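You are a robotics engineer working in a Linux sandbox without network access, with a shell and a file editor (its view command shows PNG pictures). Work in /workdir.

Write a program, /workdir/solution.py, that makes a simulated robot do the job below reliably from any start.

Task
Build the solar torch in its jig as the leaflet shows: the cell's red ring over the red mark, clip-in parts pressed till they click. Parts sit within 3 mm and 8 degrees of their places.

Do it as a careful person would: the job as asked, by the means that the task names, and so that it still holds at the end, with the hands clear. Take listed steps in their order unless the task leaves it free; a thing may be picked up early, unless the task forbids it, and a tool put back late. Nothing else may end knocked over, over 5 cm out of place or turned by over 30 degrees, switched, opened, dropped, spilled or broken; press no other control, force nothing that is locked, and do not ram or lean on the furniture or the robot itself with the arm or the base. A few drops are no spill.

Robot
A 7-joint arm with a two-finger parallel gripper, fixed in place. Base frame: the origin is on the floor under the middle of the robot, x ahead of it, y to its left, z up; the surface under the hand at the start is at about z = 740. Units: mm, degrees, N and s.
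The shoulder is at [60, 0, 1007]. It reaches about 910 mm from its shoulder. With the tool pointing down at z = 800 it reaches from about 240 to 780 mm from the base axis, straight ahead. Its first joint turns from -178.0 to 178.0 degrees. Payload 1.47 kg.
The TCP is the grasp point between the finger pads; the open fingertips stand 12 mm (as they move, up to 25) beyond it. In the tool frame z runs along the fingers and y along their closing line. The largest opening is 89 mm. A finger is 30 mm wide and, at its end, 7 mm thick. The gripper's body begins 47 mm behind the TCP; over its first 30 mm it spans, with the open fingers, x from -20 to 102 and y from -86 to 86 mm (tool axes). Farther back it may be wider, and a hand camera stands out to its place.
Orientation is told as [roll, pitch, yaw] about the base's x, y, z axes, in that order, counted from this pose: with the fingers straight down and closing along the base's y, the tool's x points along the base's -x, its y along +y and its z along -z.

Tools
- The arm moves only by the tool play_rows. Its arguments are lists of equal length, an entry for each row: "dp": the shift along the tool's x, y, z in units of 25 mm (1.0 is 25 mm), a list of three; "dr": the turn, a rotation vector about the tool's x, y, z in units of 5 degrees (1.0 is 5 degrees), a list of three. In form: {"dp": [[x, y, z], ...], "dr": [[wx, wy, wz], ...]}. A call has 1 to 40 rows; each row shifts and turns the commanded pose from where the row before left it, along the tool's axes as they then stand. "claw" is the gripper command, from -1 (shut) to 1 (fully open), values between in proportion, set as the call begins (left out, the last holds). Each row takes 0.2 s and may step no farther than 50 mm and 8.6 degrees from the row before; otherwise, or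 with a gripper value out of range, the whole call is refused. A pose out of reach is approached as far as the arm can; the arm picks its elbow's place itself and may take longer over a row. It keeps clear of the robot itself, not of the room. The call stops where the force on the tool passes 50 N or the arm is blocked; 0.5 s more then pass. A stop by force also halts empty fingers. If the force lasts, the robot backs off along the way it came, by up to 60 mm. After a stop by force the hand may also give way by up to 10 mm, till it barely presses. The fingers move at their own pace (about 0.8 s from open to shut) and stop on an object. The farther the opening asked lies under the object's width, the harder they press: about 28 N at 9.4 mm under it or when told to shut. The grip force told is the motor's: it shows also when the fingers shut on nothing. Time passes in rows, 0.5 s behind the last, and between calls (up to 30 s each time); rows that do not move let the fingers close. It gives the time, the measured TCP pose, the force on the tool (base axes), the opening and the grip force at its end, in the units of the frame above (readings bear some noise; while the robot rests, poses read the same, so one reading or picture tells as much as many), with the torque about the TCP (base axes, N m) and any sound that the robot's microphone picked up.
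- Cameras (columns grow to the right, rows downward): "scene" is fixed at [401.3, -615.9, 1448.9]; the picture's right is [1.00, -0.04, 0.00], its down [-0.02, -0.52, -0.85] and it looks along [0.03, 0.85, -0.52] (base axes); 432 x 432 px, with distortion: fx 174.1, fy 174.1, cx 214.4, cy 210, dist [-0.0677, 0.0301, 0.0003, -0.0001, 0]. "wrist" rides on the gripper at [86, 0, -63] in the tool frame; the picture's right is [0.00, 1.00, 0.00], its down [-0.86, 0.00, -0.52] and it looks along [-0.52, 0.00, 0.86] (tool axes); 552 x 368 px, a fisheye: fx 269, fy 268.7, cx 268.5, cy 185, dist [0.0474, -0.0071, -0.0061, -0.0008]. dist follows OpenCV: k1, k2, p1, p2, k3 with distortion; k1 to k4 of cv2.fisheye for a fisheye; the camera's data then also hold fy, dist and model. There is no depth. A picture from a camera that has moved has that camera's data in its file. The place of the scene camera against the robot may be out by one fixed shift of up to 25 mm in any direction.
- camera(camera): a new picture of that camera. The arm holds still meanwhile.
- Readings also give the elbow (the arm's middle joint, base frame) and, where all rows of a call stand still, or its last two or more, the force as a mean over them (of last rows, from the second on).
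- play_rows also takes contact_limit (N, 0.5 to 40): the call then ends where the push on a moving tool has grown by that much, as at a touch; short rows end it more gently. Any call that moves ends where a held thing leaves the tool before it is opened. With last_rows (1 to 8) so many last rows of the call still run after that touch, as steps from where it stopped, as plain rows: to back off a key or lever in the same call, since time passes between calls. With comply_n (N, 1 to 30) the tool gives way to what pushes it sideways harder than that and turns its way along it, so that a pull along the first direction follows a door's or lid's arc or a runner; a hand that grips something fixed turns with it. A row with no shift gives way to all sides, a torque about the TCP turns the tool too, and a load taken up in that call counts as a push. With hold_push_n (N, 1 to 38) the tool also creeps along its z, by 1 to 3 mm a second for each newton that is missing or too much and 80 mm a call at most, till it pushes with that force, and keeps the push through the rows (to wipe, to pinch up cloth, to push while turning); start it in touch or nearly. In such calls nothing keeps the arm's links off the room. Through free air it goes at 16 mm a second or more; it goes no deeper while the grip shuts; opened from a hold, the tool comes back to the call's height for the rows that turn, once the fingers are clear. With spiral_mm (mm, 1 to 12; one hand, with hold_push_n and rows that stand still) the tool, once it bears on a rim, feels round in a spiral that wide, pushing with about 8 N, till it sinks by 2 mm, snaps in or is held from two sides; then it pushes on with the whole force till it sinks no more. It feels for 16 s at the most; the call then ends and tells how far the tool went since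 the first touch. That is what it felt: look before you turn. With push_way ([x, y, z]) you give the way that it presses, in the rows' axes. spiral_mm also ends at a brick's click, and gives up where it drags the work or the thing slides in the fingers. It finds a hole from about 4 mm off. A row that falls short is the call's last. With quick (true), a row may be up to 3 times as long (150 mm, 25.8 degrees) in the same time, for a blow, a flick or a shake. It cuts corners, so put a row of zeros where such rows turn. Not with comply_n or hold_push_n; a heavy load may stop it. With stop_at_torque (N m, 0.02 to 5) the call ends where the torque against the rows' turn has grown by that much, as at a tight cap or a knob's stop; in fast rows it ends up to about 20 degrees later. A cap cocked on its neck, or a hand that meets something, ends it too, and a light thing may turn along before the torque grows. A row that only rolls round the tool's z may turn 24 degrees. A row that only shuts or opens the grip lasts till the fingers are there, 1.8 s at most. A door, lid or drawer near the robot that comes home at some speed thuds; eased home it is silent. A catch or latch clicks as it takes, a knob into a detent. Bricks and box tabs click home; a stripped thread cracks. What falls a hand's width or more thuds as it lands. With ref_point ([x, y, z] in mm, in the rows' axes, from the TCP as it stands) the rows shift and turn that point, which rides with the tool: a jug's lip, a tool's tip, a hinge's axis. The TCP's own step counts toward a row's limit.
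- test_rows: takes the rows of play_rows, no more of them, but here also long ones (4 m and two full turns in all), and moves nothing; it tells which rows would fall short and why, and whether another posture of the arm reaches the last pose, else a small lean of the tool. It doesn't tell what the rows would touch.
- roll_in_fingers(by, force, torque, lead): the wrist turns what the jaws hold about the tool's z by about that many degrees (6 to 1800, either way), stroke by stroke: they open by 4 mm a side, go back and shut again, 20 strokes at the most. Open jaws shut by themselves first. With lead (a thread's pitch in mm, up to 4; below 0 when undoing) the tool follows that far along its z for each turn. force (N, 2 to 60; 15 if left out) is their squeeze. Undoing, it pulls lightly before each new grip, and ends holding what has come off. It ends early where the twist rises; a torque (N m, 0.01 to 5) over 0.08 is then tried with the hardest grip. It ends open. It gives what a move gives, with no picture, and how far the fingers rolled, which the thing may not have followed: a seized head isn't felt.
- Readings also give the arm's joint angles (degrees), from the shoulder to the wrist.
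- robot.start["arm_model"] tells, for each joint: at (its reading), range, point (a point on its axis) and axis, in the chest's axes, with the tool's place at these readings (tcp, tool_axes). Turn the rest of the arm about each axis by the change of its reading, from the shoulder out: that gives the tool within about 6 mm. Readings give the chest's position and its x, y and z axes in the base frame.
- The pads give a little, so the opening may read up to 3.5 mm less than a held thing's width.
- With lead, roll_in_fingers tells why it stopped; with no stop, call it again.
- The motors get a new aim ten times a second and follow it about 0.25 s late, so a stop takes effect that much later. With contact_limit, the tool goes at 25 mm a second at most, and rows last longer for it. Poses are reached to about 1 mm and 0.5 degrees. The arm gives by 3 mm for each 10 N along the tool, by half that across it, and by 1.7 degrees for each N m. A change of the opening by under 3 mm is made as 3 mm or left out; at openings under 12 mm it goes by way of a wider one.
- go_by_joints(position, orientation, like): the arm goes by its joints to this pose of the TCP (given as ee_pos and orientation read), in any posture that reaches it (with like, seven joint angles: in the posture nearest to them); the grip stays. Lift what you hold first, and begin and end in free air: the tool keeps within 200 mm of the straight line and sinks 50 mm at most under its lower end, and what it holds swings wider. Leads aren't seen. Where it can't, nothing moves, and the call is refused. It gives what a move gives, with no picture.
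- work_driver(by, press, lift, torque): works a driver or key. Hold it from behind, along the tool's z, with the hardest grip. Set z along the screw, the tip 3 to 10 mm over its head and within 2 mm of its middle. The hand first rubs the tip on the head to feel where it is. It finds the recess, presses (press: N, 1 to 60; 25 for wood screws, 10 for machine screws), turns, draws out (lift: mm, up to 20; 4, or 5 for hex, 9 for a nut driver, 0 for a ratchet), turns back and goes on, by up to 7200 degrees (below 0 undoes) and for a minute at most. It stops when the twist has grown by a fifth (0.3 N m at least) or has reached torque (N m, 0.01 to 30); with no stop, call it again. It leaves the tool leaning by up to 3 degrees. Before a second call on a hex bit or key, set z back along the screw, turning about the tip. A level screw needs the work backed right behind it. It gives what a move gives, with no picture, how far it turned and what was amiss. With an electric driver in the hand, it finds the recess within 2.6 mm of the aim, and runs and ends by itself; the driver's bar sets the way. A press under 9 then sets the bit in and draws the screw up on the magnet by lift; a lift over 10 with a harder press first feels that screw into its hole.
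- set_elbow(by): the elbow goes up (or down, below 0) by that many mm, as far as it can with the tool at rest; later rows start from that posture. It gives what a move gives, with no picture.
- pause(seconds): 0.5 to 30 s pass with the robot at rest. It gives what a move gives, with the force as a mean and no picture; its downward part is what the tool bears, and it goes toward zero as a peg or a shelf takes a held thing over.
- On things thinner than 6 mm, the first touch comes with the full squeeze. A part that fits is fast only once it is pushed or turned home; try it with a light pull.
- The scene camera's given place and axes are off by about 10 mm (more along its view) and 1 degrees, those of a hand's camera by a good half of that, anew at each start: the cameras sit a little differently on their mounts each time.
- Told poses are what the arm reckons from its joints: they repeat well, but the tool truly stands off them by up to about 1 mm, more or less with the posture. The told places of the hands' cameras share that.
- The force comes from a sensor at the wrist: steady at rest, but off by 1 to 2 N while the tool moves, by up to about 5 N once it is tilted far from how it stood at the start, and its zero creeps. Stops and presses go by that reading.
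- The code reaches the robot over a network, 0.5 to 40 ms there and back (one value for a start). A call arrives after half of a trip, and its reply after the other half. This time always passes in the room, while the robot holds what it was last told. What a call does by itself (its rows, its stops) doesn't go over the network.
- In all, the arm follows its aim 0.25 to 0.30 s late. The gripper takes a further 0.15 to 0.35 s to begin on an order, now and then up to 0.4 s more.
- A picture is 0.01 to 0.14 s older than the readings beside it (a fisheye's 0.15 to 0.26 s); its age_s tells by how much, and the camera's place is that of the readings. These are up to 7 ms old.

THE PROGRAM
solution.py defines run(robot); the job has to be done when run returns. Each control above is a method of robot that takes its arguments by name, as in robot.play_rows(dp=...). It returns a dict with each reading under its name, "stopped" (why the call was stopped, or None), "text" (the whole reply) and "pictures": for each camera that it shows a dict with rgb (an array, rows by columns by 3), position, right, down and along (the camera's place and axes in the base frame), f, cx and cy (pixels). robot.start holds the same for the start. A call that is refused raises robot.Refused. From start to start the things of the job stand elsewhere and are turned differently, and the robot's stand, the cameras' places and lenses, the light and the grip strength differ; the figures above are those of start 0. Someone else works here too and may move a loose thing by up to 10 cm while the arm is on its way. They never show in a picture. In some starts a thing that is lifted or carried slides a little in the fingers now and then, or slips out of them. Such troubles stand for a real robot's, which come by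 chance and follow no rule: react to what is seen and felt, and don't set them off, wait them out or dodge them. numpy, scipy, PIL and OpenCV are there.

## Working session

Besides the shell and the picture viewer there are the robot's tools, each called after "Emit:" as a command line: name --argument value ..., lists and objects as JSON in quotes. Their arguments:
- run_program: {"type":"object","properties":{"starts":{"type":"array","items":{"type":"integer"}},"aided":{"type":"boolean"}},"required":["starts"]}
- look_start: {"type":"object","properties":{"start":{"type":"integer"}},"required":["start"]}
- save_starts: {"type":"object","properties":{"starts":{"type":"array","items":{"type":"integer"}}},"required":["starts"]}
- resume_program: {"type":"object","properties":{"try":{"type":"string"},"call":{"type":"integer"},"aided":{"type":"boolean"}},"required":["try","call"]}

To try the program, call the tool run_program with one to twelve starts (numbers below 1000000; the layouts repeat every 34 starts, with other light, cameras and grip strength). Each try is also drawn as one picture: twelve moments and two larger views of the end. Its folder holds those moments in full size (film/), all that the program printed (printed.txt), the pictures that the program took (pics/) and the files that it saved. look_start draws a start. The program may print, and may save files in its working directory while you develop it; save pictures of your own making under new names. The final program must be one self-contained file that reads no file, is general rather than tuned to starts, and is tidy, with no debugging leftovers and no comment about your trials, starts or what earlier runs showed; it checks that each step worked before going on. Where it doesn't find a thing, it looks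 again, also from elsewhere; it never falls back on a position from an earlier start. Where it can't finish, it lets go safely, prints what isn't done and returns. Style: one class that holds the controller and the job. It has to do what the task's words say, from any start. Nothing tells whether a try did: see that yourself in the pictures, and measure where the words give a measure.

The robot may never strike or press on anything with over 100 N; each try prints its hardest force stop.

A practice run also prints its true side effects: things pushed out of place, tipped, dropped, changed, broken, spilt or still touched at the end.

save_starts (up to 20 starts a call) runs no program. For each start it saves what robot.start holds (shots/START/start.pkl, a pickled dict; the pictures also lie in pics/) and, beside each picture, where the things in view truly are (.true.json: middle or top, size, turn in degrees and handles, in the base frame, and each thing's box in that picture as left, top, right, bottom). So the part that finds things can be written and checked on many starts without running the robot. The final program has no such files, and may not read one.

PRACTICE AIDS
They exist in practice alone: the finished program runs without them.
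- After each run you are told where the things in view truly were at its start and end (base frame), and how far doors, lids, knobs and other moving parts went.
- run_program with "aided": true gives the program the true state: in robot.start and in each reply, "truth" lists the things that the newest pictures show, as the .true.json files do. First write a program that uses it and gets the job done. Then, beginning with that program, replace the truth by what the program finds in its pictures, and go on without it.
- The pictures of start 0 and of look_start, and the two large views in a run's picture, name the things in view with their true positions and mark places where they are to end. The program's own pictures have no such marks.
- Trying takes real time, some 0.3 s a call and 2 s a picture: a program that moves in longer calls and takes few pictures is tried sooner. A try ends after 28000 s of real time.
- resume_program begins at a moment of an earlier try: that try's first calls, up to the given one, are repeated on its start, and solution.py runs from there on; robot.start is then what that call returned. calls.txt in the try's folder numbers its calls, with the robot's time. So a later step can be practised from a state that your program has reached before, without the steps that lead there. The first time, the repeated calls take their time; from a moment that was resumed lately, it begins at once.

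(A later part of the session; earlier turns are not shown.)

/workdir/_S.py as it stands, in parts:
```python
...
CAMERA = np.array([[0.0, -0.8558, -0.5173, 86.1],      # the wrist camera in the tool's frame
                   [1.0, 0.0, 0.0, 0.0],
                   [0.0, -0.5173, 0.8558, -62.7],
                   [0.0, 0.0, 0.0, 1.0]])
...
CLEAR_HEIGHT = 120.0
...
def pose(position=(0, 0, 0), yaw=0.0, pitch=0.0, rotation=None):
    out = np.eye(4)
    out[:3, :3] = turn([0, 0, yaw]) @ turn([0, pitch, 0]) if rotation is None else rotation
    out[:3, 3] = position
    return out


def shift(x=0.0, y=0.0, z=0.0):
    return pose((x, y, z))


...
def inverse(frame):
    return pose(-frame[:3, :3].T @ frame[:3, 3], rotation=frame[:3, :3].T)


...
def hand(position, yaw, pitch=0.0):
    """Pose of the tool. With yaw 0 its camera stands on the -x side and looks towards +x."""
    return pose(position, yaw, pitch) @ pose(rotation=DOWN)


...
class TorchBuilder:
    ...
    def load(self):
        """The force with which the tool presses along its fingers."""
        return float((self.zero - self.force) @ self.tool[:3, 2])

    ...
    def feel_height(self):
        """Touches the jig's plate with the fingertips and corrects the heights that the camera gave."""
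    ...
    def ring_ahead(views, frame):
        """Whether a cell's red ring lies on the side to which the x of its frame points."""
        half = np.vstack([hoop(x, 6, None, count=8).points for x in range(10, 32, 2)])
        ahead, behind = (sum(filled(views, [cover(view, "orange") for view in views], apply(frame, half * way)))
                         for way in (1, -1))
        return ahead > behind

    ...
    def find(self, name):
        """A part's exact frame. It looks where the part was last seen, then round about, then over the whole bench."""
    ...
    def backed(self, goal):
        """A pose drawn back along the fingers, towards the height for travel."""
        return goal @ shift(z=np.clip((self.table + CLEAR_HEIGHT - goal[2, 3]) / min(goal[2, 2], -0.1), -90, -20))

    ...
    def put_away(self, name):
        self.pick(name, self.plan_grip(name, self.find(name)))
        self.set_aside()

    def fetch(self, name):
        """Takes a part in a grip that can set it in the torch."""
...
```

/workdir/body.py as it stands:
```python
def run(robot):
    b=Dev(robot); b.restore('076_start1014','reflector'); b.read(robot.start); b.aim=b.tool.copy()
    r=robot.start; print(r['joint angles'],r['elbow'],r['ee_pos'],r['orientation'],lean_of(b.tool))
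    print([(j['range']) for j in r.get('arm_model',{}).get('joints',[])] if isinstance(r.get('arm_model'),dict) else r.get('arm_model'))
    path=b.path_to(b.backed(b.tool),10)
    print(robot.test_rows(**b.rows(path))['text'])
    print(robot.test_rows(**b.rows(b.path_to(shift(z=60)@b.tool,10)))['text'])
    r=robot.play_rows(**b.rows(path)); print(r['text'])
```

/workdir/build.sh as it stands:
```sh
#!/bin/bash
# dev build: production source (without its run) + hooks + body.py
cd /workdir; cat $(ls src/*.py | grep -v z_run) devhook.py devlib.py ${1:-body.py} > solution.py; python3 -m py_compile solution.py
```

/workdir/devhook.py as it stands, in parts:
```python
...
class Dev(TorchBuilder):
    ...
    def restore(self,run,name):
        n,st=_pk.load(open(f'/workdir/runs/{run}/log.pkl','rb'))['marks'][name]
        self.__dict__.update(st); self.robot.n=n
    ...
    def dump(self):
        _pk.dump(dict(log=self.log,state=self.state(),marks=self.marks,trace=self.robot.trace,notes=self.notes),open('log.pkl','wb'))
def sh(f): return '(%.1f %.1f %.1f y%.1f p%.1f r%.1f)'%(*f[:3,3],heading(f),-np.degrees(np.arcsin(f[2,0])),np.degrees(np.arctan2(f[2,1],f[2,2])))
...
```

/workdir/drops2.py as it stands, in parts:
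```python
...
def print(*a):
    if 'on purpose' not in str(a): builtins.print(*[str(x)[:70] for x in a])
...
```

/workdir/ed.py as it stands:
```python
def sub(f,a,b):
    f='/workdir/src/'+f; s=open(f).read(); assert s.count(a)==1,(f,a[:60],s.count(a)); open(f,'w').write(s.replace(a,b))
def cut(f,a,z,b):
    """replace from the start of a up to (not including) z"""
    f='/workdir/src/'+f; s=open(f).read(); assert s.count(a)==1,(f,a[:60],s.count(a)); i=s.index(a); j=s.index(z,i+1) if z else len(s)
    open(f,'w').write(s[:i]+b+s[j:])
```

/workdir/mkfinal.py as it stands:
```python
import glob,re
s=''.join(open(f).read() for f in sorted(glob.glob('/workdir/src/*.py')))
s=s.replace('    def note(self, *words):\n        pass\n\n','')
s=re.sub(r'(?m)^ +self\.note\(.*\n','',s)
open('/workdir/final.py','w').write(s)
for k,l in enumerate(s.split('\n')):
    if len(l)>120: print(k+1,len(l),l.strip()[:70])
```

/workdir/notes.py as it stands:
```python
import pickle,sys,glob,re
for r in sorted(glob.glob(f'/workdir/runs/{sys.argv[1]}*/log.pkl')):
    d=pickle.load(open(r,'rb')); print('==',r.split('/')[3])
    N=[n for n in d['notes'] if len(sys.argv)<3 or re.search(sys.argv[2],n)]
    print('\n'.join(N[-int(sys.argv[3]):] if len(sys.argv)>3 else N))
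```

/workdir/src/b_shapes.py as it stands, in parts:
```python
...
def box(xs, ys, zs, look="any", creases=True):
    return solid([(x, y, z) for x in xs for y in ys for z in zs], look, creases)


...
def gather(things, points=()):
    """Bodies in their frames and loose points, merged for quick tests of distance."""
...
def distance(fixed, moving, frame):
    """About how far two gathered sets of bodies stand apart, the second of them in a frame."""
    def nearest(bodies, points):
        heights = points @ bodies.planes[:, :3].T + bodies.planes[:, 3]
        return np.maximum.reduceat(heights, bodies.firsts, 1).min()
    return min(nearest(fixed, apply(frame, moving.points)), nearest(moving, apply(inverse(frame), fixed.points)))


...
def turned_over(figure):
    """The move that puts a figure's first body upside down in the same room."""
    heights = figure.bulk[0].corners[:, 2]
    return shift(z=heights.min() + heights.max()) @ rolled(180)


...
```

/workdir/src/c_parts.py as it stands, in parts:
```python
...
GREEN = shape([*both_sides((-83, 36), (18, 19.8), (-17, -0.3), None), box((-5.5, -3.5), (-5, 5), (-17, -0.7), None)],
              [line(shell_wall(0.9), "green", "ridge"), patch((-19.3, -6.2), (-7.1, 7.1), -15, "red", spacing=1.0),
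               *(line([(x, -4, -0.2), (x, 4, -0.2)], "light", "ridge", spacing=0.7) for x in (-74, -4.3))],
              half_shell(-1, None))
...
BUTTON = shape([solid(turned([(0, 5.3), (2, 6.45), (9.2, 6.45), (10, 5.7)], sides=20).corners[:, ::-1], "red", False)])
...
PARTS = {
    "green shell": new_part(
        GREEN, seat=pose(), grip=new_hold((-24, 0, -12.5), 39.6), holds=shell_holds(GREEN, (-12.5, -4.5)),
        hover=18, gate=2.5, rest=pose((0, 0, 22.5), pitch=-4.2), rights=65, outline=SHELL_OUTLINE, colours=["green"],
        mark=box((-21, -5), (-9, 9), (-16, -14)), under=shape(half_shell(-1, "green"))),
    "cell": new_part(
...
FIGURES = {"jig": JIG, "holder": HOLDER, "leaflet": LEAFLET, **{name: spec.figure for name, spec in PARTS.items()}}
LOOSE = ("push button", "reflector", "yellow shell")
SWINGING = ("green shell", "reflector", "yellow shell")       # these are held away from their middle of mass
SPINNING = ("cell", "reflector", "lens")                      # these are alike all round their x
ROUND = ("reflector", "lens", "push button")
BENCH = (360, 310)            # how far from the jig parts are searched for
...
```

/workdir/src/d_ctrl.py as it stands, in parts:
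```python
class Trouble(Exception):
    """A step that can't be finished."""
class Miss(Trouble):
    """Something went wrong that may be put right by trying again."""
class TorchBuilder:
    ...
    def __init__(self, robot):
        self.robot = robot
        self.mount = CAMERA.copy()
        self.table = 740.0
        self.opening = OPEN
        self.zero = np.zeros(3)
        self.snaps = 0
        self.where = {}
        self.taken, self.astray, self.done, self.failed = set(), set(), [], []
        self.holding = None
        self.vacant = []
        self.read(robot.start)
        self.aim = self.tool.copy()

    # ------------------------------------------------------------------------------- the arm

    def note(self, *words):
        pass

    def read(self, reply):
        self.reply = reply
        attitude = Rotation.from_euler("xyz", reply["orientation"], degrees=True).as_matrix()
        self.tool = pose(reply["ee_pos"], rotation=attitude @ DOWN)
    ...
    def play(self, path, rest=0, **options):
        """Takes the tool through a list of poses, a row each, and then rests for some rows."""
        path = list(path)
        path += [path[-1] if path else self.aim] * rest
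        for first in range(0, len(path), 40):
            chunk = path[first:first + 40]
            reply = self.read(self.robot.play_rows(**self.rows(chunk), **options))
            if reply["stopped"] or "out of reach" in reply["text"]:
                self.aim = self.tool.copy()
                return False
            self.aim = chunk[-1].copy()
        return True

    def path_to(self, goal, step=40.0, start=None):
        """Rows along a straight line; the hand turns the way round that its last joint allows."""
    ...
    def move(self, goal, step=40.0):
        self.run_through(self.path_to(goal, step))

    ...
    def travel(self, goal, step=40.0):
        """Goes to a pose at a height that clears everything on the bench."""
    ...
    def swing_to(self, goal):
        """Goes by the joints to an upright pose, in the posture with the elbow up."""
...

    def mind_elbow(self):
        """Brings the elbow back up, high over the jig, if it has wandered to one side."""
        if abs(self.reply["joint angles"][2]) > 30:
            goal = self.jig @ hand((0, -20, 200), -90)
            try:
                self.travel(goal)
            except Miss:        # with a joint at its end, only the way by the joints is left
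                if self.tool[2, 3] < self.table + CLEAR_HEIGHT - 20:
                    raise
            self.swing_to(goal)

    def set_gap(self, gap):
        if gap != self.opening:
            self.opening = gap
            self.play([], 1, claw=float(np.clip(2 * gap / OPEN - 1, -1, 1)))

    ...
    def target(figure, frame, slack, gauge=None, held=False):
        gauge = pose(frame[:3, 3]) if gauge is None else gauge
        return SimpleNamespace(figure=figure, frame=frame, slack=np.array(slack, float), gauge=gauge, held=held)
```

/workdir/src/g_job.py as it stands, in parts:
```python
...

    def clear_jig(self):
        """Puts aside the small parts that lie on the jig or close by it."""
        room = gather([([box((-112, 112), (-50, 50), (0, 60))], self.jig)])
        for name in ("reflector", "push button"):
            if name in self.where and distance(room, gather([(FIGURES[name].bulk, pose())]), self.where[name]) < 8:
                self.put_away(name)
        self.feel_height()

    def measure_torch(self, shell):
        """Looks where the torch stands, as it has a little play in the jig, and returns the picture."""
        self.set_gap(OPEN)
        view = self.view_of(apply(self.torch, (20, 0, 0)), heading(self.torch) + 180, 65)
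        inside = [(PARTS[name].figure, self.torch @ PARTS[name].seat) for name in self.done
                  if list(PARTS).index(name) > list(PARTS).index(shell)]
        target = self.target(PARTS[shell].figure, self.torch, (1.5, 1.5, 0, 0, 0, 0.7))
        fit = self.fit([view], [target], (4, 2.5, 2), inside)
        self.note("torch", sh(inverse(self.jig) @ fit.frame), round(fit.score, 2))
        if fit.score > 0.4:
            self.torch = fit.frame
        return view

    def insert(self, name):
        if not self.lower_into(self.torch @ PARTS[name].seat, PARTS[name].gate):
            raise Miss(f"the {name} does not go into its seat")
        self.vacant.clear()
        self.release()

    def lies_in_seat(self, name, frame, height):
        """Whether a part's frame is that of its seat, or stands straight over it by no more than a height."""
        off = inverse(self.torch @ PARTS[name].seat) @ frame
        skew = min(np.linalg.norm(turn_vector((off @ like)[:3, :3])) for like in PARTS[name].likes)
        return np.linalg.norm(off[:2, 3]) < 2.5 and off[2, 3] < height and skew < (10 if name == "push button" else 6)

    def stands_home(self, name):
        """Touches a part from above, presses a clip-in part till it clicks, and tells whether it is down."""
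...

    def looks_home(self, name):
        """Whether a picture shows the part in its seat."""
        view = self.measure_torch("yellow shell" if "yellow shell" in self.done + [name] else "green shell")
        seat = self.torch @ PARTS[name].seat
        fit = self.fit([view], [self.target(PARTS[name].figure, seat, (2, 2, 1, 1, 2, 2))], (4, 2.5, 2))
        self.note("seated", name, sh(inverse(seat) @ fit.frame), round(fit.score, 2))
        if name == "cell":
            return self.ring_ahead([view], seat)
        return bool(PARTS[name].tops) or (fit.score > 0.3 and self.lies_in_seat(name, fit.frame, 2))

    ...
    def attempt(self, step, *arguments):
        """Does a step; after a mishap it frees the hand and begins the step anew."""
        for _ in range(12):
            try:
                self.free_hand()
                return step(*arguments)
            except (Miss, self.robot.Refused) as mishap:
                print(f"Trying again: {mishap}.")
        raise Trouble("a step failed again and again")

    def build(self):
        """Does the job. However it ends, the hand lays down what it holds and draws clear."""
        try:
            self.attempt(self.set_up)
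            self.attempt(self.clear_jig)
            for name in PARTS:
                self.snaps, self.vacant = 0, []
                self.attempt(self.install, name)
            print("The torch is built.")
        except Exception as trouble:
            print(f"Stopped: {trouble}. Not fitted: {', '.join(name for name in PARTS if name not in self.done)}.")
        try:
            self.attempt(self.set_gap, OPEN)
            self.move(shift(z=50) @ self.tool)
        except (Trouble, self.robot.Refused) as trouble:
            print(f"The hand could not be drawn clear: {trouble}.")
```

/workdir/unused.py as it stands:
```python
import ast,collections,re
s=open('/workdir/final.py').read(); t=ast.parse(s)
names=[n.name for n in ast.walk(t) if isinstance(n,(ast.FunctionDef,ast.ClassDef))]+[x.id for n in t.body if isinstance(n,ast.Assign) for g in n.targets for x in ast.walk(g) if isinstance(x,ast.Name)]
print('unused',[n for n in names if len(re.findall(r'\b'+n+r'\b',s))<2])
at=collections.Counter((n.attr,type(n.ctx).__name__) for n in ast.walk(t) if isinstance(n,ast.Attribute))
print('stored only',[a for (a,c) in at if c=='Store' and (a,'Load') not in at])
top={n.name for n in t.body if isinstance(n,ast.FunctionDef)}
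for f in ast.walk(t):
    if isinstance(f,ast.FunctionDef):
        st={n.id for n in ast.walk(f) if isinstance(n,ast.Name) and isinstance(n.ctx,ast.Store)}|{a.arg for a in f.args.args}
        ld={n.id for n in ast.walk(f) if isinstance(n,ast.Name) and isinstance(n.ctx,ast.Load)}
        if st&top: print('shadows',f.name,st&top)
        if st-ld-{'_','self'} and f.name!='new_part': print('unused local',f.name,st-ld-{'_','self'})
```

View /workdir/v/m.png

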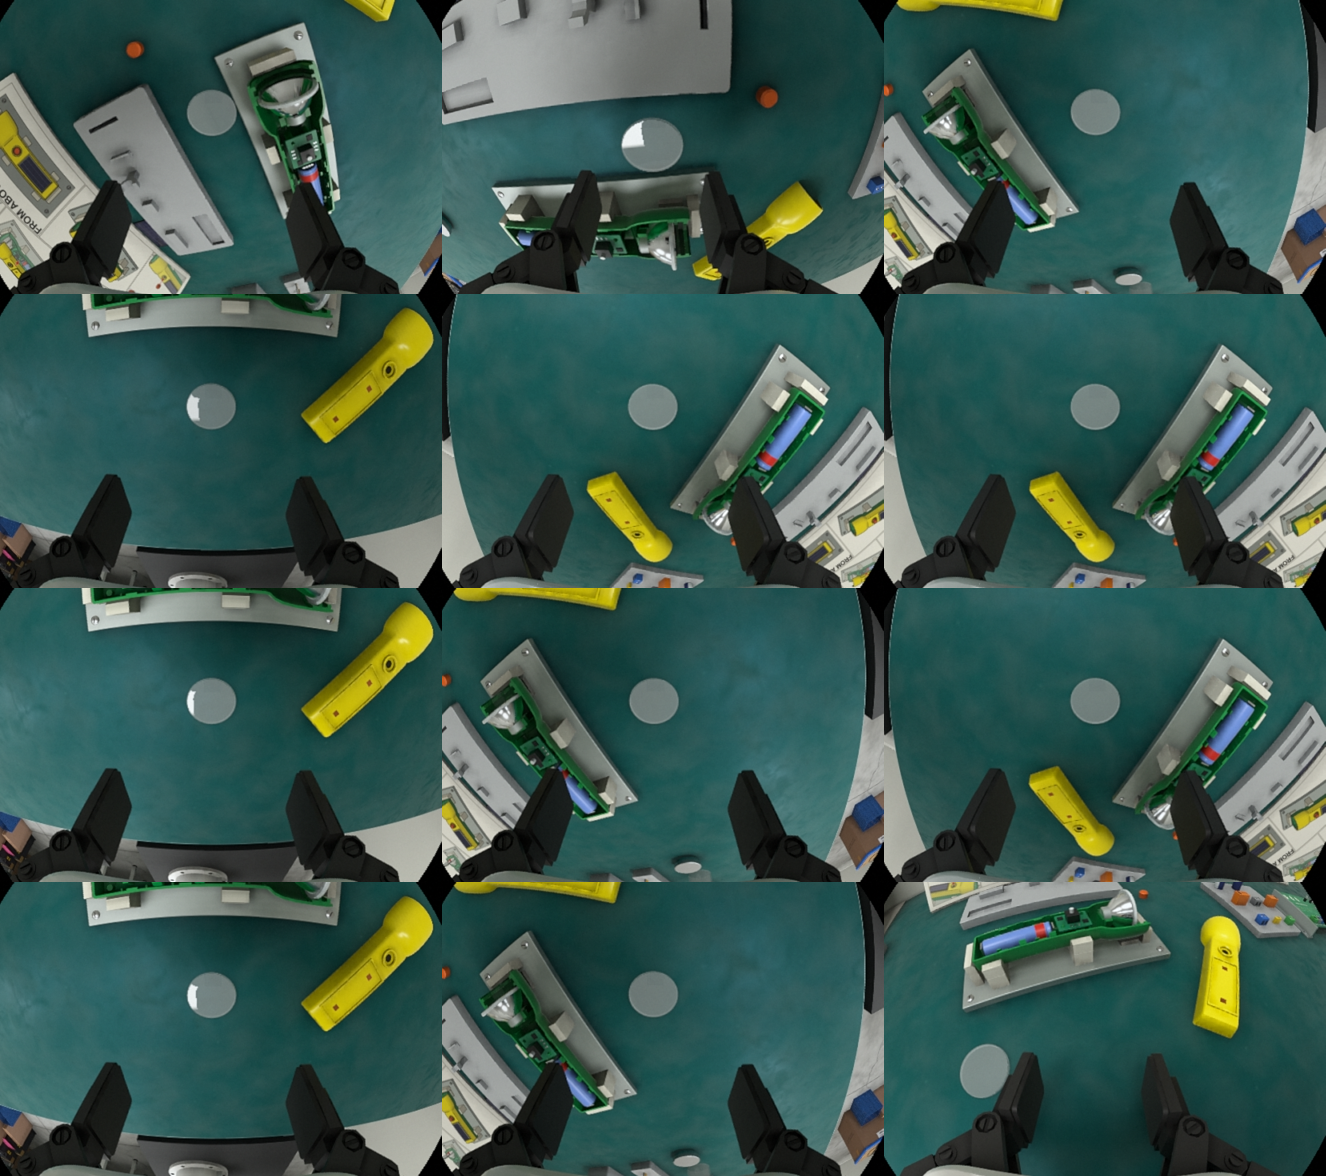

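```bash
cd /workdir && cp -r src src_bak_075 && grep -n "def distance" -A22 src/b_shapes.py && grep -n "def gather" -A14 src/b_shapes.py && PYTHONPATH=. python3 - <<'E'
from ed import *
sub('d_ctrl.py','''        self.mount = CAMERA.copy()
        self.table = 740.0
''','''        self.mount = CAMERA.copy()
        self.jig = self.torch = None
        self.table = 740.0
''')
sub('d_ctrl.py','''        self.vacant = []
        self.read(robot.start)''','''        self.vacant = []
        self.cramped = self.shaken = False
        self.read(robot.start)''')
sub('d_ctrl.py','''            if reply["stopped"] or "out of reach" in reply["text"]:
                self.aim = self.tool.copy()
''','''            if reply["stopped"] or "out of reach" in reply["text"]:
                self.aim, self.cramped = self.tool.copy(), self.cramped or not reply["stopped"]
''')
cut('d_ctrl.py','    def mind_elbow(self):','    def set_gap(self, gap):','''    def draw_back(self):
        """Takes the hand clear of the bench: along its fingers as far as the arm can, and from there straight up."""
        clear = self.table + CLEAR_HEIGHT
        if self.tool[2, 3] < clear - 20:
            self.play(self.path_to(self.backed(self.tool), 10), 3)
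        if self.tool[2, 3] < clear - 20:
            self.move(shift(z=clear - self.tool[2, 3]) @ self.tool, 10)

    def mind_elbow(self):
        """Brings the elbow back up, high over the jig, if it has wandered to one side or a move has fallen short."""
        if self.jig is not None and (self.cramped or abs(self.reply["joint angles"][2]) > 30):
            goal = self.jig @ hand((0, -20, 200), -90)
            try:
                self.travel(goal)
            except Miss:
                if self.reply["stopped"] or self.tool[2, 3] < self.table + CLEAR_HEIGHT - 20:
                    raise
                self.play(self.path_to(shift(z=max(0, goal[2, 3] - self.tool[2, 3])) @ self.tool, 20), 3)
            self.swing_to(goal)
            self.cramped = False

''')
cut('g_job.py','    def clear_jig(self):','    def measure_torch(self, shell):','''    def lies_in(self, name, room):
        """Whether a part was last seen in a box round the jig, or close by it."""
        return name in self.where and distance(gather([([room], self.jig)]), gather([(FIGURES[name].bulk, pose())]),
                                               self.where[name]) < 8

    def clear_jig(self):
        """Puts aside the small parts that lie on the jig or close by it."""
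        for name in ("reflector", "push button"):
            if self.lies_in(name, JIG_ROOM):
                self.put_away(name)
        self.feel_height()

''')
cut('g_job.py','    def looks_home(self, name):','    # ----------------------------------------------------------------------------','''    def shows_seated(self, view, name):
        """Whether a picture shows a part in its seat."""
        seat, screens = self.torch @ PARTS[name].seat, [(GREEN, self.torch)] * (name != "green shell")
        fit = self.fit([view], [self.target(PARTS[name].figure, seat, (2, 2, 1, 1, 4, 4))], (5, 3, 2), screens)
        self.note("seated", name, sh(inverse(seat) @ fit.frame), round(fit.score, 2))
        return fit.score > 0.5 and self.lies_in_seat(name, fit.frame, 2)

    def looks_home(self, name):
        """Looks at the torch, and tells whether a loose part lies in its seat, and the cell the right way round."""
        view = self.measure_torch("yellow shell" if "yellow shell" in self.done + [name] else "green shell")
        if name == "cell":
            return self.ring_ahead([view], self.torch @ PARTS[name].seat)
        return PARTS[name].clips or self.shows_seated(view, name)

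    def review(self):
        """Looks whether the loose parts in the open torch are still seated; else it takes their steps back."""
        self.shaken, loose = False, [name for name in self.done[1:] if not PARTS[name].clips]
        if loose and not self.lies_in("yellow shell", TORCH_ROOM):
            view = self.measure_torch("green shell")
            for name in loose:
                if not self.shows_seated(view, name):
                    print(f"Going back: the {name} has left its seat.")
                    self.astray.update(loose[loose.index(name):])
                    del self.done[self.done.index(name):]
                    return False
        return True

    def install(self, name):
        """Sets a part in the torch, unless it has come to lie there already, and checks that it is home."""
        there = name in self.astray and self.lies_in_seat(name, self.find(name), 7 if PARTS[name].clips else 1.7)
        in_the_way = {"reflector": "lens", "yellow shell": "yellow shell"}.get(name)
        if not there and self.lies_in(in_the_way, TORCH_ROOM):
            self.put_away(in_the_way)
        in_sight = there or not self.lies_in(name, TORCH_ROOM)
        if in_sight and (self.shaken or name == "yellow shell") and not self.review():
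            return
        if not there:
            self.fetch(name)
            self.insert(name)
        if not (self.stands_home(name) and (self.looks_home(name) or there)):
            self.astray.add(name)
            if there and name == "push button" and not self.snaps:      # only one of its ends clips in
                self.where[name] = self.where[name] @ turned_over(BUTTON)
            raise Miss(f"the {name} is not home")
        self.done.append(name)
        self.where.update({other: self.torch @ PARTS[other].seat for other in self.done})

    def assemble(self):
        """Fits the parts in the leaflet's order."""
        for _ in range(3 * len(PARTS)):
            self.snaps, self.vacant = 0, []
            self.attempt(self.install, list(PARTS)[len(self.done)])
            if len(self.done) == len(PARTS):
                return
        raise Trouble("parts keep leaving their seats")

''')
sub('g_job.py','''        if self.tool[2, 3] < self.table + CLEAR_HEIGHT - 20:
            self.move(self.backed(self.tool), 10)
        if self.holding''','''        self.draw_back()
        self.mind_elbow()
        if self.holding''')
sub('g_job.py','''                print(f"Trying again: {mishap}.")
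''','''                print(f"Trying again: {mishap}.")
                self.shaken = True
''')
sub('g_job.py','''            for name in PARTS:
                self.snaps, self.vacant = 0, []
                self.attempt(self.install, name)
''','''            self.assemble()
''')
sub('g_job.py','''skew < (10 if name == "push button" else 6)''','''skew < limit''')
sub('g_job.py','''        return np.linalg.norm(off[:2, 3]) < 2.5''','''        limit = {"push button": 10, "reflector": 4}.get(name, 6)
        return np.linalg.norm(off[:2, 3]) < 2.5''')
sub('c_parts.py','''LOOSE = ("push button", "reflector", "yellow shell")
''','''LOOSE = ("push button", "reflector", "yellow shell")
JIG_ROOM = box((-112, 112), (-50, 50), (0, 60))        # what has to be clear before the job begins
TORCH_ROOM = box((5, 80), (-15, 15), (45, 100))        # what lies here hides the loose parts in the torch
''')
E
grep -n "^    # ---" src/g_job.py; python3 mkfinal.py; python3 unused.py
```

```text
97:def distance(fixed, moving, frame):
98-    """About how far two gathered sets of bodies stand apart, the second of them in a frame."""
99-    def nearest(bodies, points):
100-        heights = points @ bodies.planes[:, :3].T + bodies.planes[:, 3]
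101-        return np.maximum.reduceat(heights, bodies.firsts, 1).min()
102-    return min(nearest(fixed, apply(frame, moving.points)), nearest(moving, apply(inverse(frame), fixed.points)))
103-
104-
105-def lowest(bodies, frame):
106-    return min(apply(frame, body.corners)[:, 2].min() for body in bodies)
107-
108-
109-def turned_over(figure):
110-    """The move that puts a figure's first body upside down in the same room."""
111-    heights = figure.bulk[0].corners[:, 2]
112-    return shift(z=heights.min() + heights.max()) @ rolled(180)
113-
114-
115-def depth_in(body, points):
116-    """How deep points lie in a body (below zero outside)."""
117-    return -(points @ body.planes[:, :3].T + body.planes[:, 3]).max(-1)
118-
119-
88:def gather(things, points=()):
89-    """Bodies in their frames and loose points, merged for quick tests of distance."""
90-    bodies = [(body, frame) for solids, frame in things for body in solids]
91-    planes = [body.planes @ inverse(frame) for body, frame in bodies]
92-    return SimpleNamespace(planes=np.vstack(planes), firsts=np.cumsum([0] + [len(p) for p in planes[:-1]]),
93-                           points=np.vstack([apply(frame, body.points[::2]) for body, frame in bodies]
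94-                                            + [np.reshape(points, (-1, 3))]))
95-
96-
97-def distance(fixed, moving, frame):
98-    """About how far two gathered sets of bodies stand apart, the second of them in a frame."""
99-    def nearest(bodies, points):
100-        heights = points @ bodies.planes[:, :3].T + bodies.planes[:, 3]
101-        return np.maximum.reduceat(heights, bodies.firsts, 1).min()
102-    return min(nearest(fixed, apply(frame, moving.points)), nearest(moving, apply(inverse(frame), fixed.points)))
2:    # ---------------------------------------------------------------------------- the assembly
112:    # --------------------------------------------------------------------------------- the job
unused ['run', '__init__']
stored only []
```

```bash
cd /workdir
cat > body2.py <<'E'
def run(robot):
    b=Dev(robot); a=robot.start['ee_pos'][0]<300
    b.restore('076_start1014' if a else '076_start1017','reflector'); b.read(robot.start); b.aim=b.tool.copy(); b.opening=58
    b.astray.add('lens'); b.taken.add('lens'); b.shaken=True
    if a: b.where['lens']=pose((28,-395,b.table))@PARTS['lens'].rest
    try: b.assemble(); print('OK')
    except Trouble as e: print('FAILED',e)
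    finally: b.dump()
E
./build.sh body2.py
```

```text
(no output)
```

Emit:
resume_program --try "075_start1014" --call 348 --aided true

```text
start 1014: the program ran to its end; ended at 663 s after 24 calls; force stops 0; side effects: none; picture: runs/078_start1014/film.png
truly, at the start (base frame, mm): green torch shell middle [208.0, -466.0, 751.0], turned -107.0 degrees; switch board middle [34.0, -683.0, 769.0], turned 177.0 degrees; reflector cup middle [273.0, -608.0, 753.0], turned -93.0 degrees; torch lens middle [-74.0, -668.0, 766.0], turned 177.0 degrees; torch cell middle [107.0, -642.0, 758.0], turned -3.0 degrees; yellow torch shell middle [-130.0, -437.0, 753.0], turned -132.0 degrees; narrow solar panel middle [104.0, -689.0, 764.0], turned 177.0 degrees; push button middle [-117.0, -603.0, 745.0], turned -63.0 degrees; torch parts holder middle [30.0, -662.0, 759.0], turned 177.0 degrees; torch leaflet middle [28.0, -841.0, 873.0], turned 180.0 degrees; thumb bolt middle [351.0, -673.0, 814.0], turned -180.0 degrees
truly, at the end (base frame, mm): green torch shell middle [27.0, -507.0, 768.0], turned -180.0 degrees; switch board middle [13.0, -507.0, 786.0], turned 180.0 degrees; reflector cup middle [-30.0, -507.0, 780.0], turned 180.0 degrees; torch lens middle [120.0, -403.0, 741.0], turned -5.0 degrees; torch cell middle [67.0, -507.0, 774.0], turned -180.0 degrees; yellow torch shell middle [-130.0, -437.0, 753.0], turned -132.0 degrees; narrow solar panel middle [98.0, -729.0, 741.0], turned -179.0 degrees; push button middle [-117.0, -603.0, 745.0], turned -63.0 degrees; mirror disc middle [336.0, -472.0, 748.0], turned -180.0 degrees; torch parts holder middle [30.0, -662.0, 759.0], turned 177.0 degrees; lantern globe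 middle [418.0, -472.0, 777.0], turned 180.0 degrees; light bar middle [354.0, -567.0, 769.0], turned -180.0 degrees; blue terminal block middle [-279.0, -502.0, 755.0], turned 180.0 degrees; light bar middle [396.0, -567.0, 769.0], turned -180.0 degrees; relay middle [-280.0, -557.0, 761.0], turned 180.0 degrees; yellow fuse middle [-329.0, -502.0, 755.0], turned 180.0 degrees
Trying again: a pose is out of reach.
Trying again: a pose is out of reach.
Trying again: a pose is out of reach.
Trying again: a pose is out of reach.
Trying again: a pose is out of reach.
Trying again: a pose is out of reach.
Trying again: a pose is out of reach.
Trying again: a pose is out of reach.
Trying again: a pose is out of reach.
Trying again: a pose is out of reach.
Trying again: a pose is out of reach.
Trying again: a pose is out of reach.
FAILED a step failed again and again
```

Emit:
resume_program --try "075_start1017" --call 294 --aided true

```text
start 1017: the program ran to its end; ended at 1894 s after 412 calls; force stops 0; side effects: none; picture: runs/079_start1017/film.png
truly, at the start (base frame, mm): green torch shell middle [557.0, 210.0, 751.0], turned 8.0 degrees; switch board middle [785.0, -14.0, 769.0], turned -83.0 degrees; reflector cup middle [683.0, 25.0, 753.0], turned -65.0 degrees; torch lens middle [790.0, -123.0, 766.0], turned -83.0 degrees; torch cell middle [732.0, 50.0, 758.0], turned 97.0 degrees; yellow torch shell middle [525.0, -171.0, 753.0], turned 10.0 degrees; narrow solar panel middle [778.0, 56.0, 764.0], turned -83.0 degrees; torch parts holder middle [765.0, -21.0, 759.0], turned -83.0 degrees; blue terminal block middle [602.0, -279.0, 755.0], turned -90.0 degrees; relay middle [657.0, -279.0, 761.0], turned -90.0 degrees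; mirror disc middle [572.0, 336.0, 748.0], turned -90.0 degrees; capacitor middle [712.0, -279.0, 765.0], turned -90.0 degrees; yellow fuse middle [602.0, -329.0, 755.0], turned -90.0 degrees; light bar middle [667.0, 355.0, 769.0], turned -90.0 degrees; grey terminal block middle [657.0, -329.0, 755.0], turned -90.0 degrees; thumb bolt middle [773.0, 352.0, 814.0], turned -90.0 degrees
truly, at the end (base frame, mm): green torch shell middle [607.0, 28.0, 768.0], turned -91.0 degrees; switch board middle [606.0, 13.0, 786.0], turned -91.0 degrees; reflector cup middle [606.0, -34.0, 784.0], turned -42.0 degrees; torch cell middle [607.0, 68.0, 774.0], turned -90.0 degrees; yellow torch shell middle [525.0, -171.0, 753.0], turned 10.0 degrees; narrow solar panel middle [778.0, 56.0, 764.0], turned -83.0 degrees; push button middle [783.0, 216.0, 745.0], turned -174.0 degrees; torch parts holder middle [765.0, -21.0, 759.0], turned -83.0 degrees; blue terminal block middle [602.0, -279.0, 755.0], turned -90.0 degrees; relay middle [657.0, -279.0, 761.0], turned -90.0 degrees; capacitor middle [712.0, -279.0, 765.0], turned -90.0 degrees; yellow fuse middle [602.0, -329.0, 755.0], turned -90.0 degrees; grey terminal block middle [657.0, -329.0, 755.0], turned -90.0 degrees; component holder middle [657.0, -329.0, 746.0], turned -90.0 degrees; capacitor middle [712.0, -329.0, 765.0], turned 90.0 degrees; torch leaflet middle [941.0, 28.0, 873.0], turned -90.0 degrees
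Going back: the reflector has left its seat.
Trying again: the fingers did not get hold of the reflector.
Trying again: the fingers did not get hold of the reflector.
FAILED the reflector was not found
```

```bash
cd /workdir && python3 - <<'E'
import pickle
d=pickle.load(open('runs/078_start1014/log.pkl','rb'))
for n,k,kw,r in d['trace'][:6]: print(n,k,r['ee_pos'],r['orientation'],r['joint angles'],[l for l in r['text'].split('\n') if 'reach' in l or 'stopp' in l])
E
python3 notes.py 079 | cut -c1-160 | head -70
```

```text
158 play_rows [62.1, -296.4, 818.8] [0.2, 59.9, 71.0] [-91.7, -24.2, 23.9, 181.0, -131.6, 37.9, 169.4] ["out of reach, approached as far as the arm can: row 7 (row 7: the arm would meet the robot's body; short by 3.0 mm and 0.0 degrees)"]
159 play_rows [62.1, -296.7, 820.1] [0.3, 59.8, 71.1] [-91.6, -24.9, 23.7, 181.0, -131.3, 37.3, 168.8] ["out of reach, approached as far as the arm can: row 1 (row 1: the arm would meet the robot's body; short by 7.0 mm and 0.0 degrees)"]
160 play_rows [62.1, -296.8, 820.2] [0.3, 59.9, 71.0] [-91.6, -24.9, 23.7, 181.0, -131.3, 37.3, 168.8] ["out of reach, approached as far as the arm can: row 1 (row 1: the arm would meet the robot's body; short by 10.0 mm and 0.0 degrees)"]
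161 play_rows [62.1, -296.8, 820.1] [0.3, 59.9, 71.1] [-91.6, -24.9, 23.7, 181.0, -131.3, 37.3, 168.8] ["out of reach, approached as far as the arm can: row 1 (row 1: the arm would meet the robot's body; short by 10.0 mm and 0.0 degrees)"]
162 play_rows [62.1, -296.8, 820.1] [0.3, 59.9, 71.1] [-91.6, -24.9, 23.7, 181.0, -131.3, 37.3, 168.8] ["out of reach, approached as far as the arm can: row 1 (row 1: the arm would meet the robot's body; short by 10.0 mm and 0.0 degrees)"]
163 play_rows [62.1, -296.8, 820.1] [0.3, 59.9, 71.1] [-91.6, -24.9, 23.7, 181.0, -131.3, 37.3, 168.8] ["out of reach, approached as far as the arm can: row 1 (row 1: the arm would meet the robot's body; short by 10.0 mm and 0.0 degrees)"]
== 079_start1017
197 looked lens 0.58 (138.5 162.4 19.1 y170.3 p80.5 r0.0)
203 looked lens 0.62 (138.4 162.2 18.8 y166.3 p80.5 r0.0)
205 torch (-0.7 -0.2 40.0 y-0.0 p-0.0 r0.0) 0.8
205 seated switch board (-0.3 0.4 0.1 y0.1 p0.1 r-0.4) 0.84
205 seated reflector (-0.1 0.3 0.0 y0.3 p-0.0 r0.0) 0.31
211 looked reflector 0.41 (69.1 -0.1 42.6 y1.0 p-4.1 r0.0)
223 looked reflector 0.34 (68.3 -0.6 42.8 y0.3 p2.5 r0.0)
229 looked reflector 0.01 (270.0 53.1 56.3 y3.8 p-19.1 r0.0)
235 looked reflector 0.38 (68.9 -0.1 41.2 y1.2 p0.3 r0.0)
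247 looked reflector 0.24 (124.4 0.2 16.4 y-0.1 p45.9 r0.0)
255 looked reflector 0.01 (269.9 31.6 41.2 y-6.2 p-22.5 r0.0)
261 looked reflector 0.38 (68.9 0.0 43.0 y1.4 p-4.5 r0.0)
273 looked reflector 0.37 (4.6 35.9 27.6 y98.8 p6.5 r0.0)
279 looked reflector 0.26 (6.3 36.1 27.5 y97.3 p14.1 r0.0)
285 looked reflector 0.38 (69.0 0.0 42.7 y1.3 p-4.8 r0.0)
291 looked reflector 0.39 (68.7 0.3 42.5 y2.5 p-5.2 r0.0)
303 looked reflector 0.04 (264.8 2.2 20.9 y-174.9 p40.9 r0.0)
309 looked reflector 0.33 (68.6 0.4 40.2 y2.5 p4.8 r0.0)
315 looked reflector 0.39 (69.1 0.1 42.8 y1.2 p-5.0 r0.0)
327 looked reflector 0.22 (217.5 -88.0 47.8 y-171.2 p-47.3 r0.0)
335 looked reflector 0.38 (68.9 0.2 42.8 y1.9 p-5.1 r0.0)
347 looked reflector 0.06 (271.7 55.5 18.2 y-175.1 p51.9 r0.0)
353 looked reflector 0.39 (69.0 -0.0 42.5 y0.9 p-4.3 r0.0)
353 grip reflector -1.9 0.4 True 45.6 57.6 (0.0 -0.0 19.9 y-0.0 p-0.0 r-180.0) 5
357 last look (0.3 -0.6 1.0 y1.1 p-0.2 r0.1) 0.37
363 !! Miss the fingers did not get hold of the reflector
371 looked reflector 0.39 (69.2 -1.1 41.6 y1.2 p2.2 r0.0)
383 looked reflector 0.37 (69.1 -0.9 43.1 y1.6 p-5.5 r0.0)
395 looked reflector 0.01 (289.1 -26.0 66.0 y-83.1 p-4.1 r0.0)
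403 looked reflector 0.27 (70.1 0.3 48.3 y1.4 p-1.8 r0.0)
415 looked reflector 0.38 (68.8 -0.3 40.7 y5.1 p6.9 r0.0)
421 looked reflector 0.39 (68.7 0.8 37.8 y7.1 p3.5 r0.0)
427 looked reflector 0.03 (266.4 70.5 22.1 y-179.6 p41.9 r0.0)
433 looked reflector 0.01 (289.5 133.7 71.9 y86.8 p12.3 r0.0)
439 looked reflector 0.36 (69.1 -0.9 43.1 y3.3 p-5.0 r0.0)
445 looked reflector 0.41 (68.9 1.4 36.9 y6.0 p3.2 r0.0)
457 looked reflector 0.37 (68.8 0.9 41.6 y5.8 p1.4 r0.0)
463 looked reflector 0.41 (67.3 0.6 41.8 y9.6 p-7.1 r0.0)
475 looked reflector 0.01 (263.0 2.6 59.9 y3.5 p-13.3 r0.0)
483 looked reflector 0.04 (293.5 -29.1 58.6 y-89.1 p-9.3 r0.0)
489 looked reflector 0.3 (69.8 0.1 47.5 y0.4 p-0.7 r0.0)
501 looked reflector 0.01 (275.0 72.0 13.7 y179.0 p41.4 r0.0)
507 looked reflector 0.03 (271.7 40.2 18.3 y175.8 p47.3 r0.0)
513 looked reflector 0.02 (290.2 134.5 69.4 y83.7 p10.0 r0.0)
519 looked reflector 0.39 (69.2 -0.3 40.5 y3.4 p2.4 r0.0)
525 grip reflector -1.7 34.7 False 45.6 57.6 (11.0 0.0 19.9 y0.0 p0.0 r180.0) 7
529 last look (-0.5 -0.8 0.3 y2.7 p-1.5 r0.3) 0.32
538 !! Miss the fingers did not get hold of the reflector
546 looked reflector 0.35 (69.7 0.4 41.7 y4.5 p-0.1 r0.0)
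558 looked reflector 0.34 (70.2 0.4 39.9 y4.0 p0.3 r0.0)
570 looked reflector 0.39 (130.5 5.3 26.5 y1.2 p49.6 r0.0)
578 looked reflector 0.31 (273.1 48.8 18.7 y179.4 p51.4 r0.0)
584 looked reflector 0.31 (267.5 43.0 22.8 y179.9 p52.9 r0.0)
590 looked reflector 0.39 (69.6 -0.0 41.4 y1.7 p-10.8 r0.0)
602 looked reflector 0.37 (69.9 -0.2 41.4 y1.3 p-9.7 r0.0)
602 !! Trouble the reflector was not found
```

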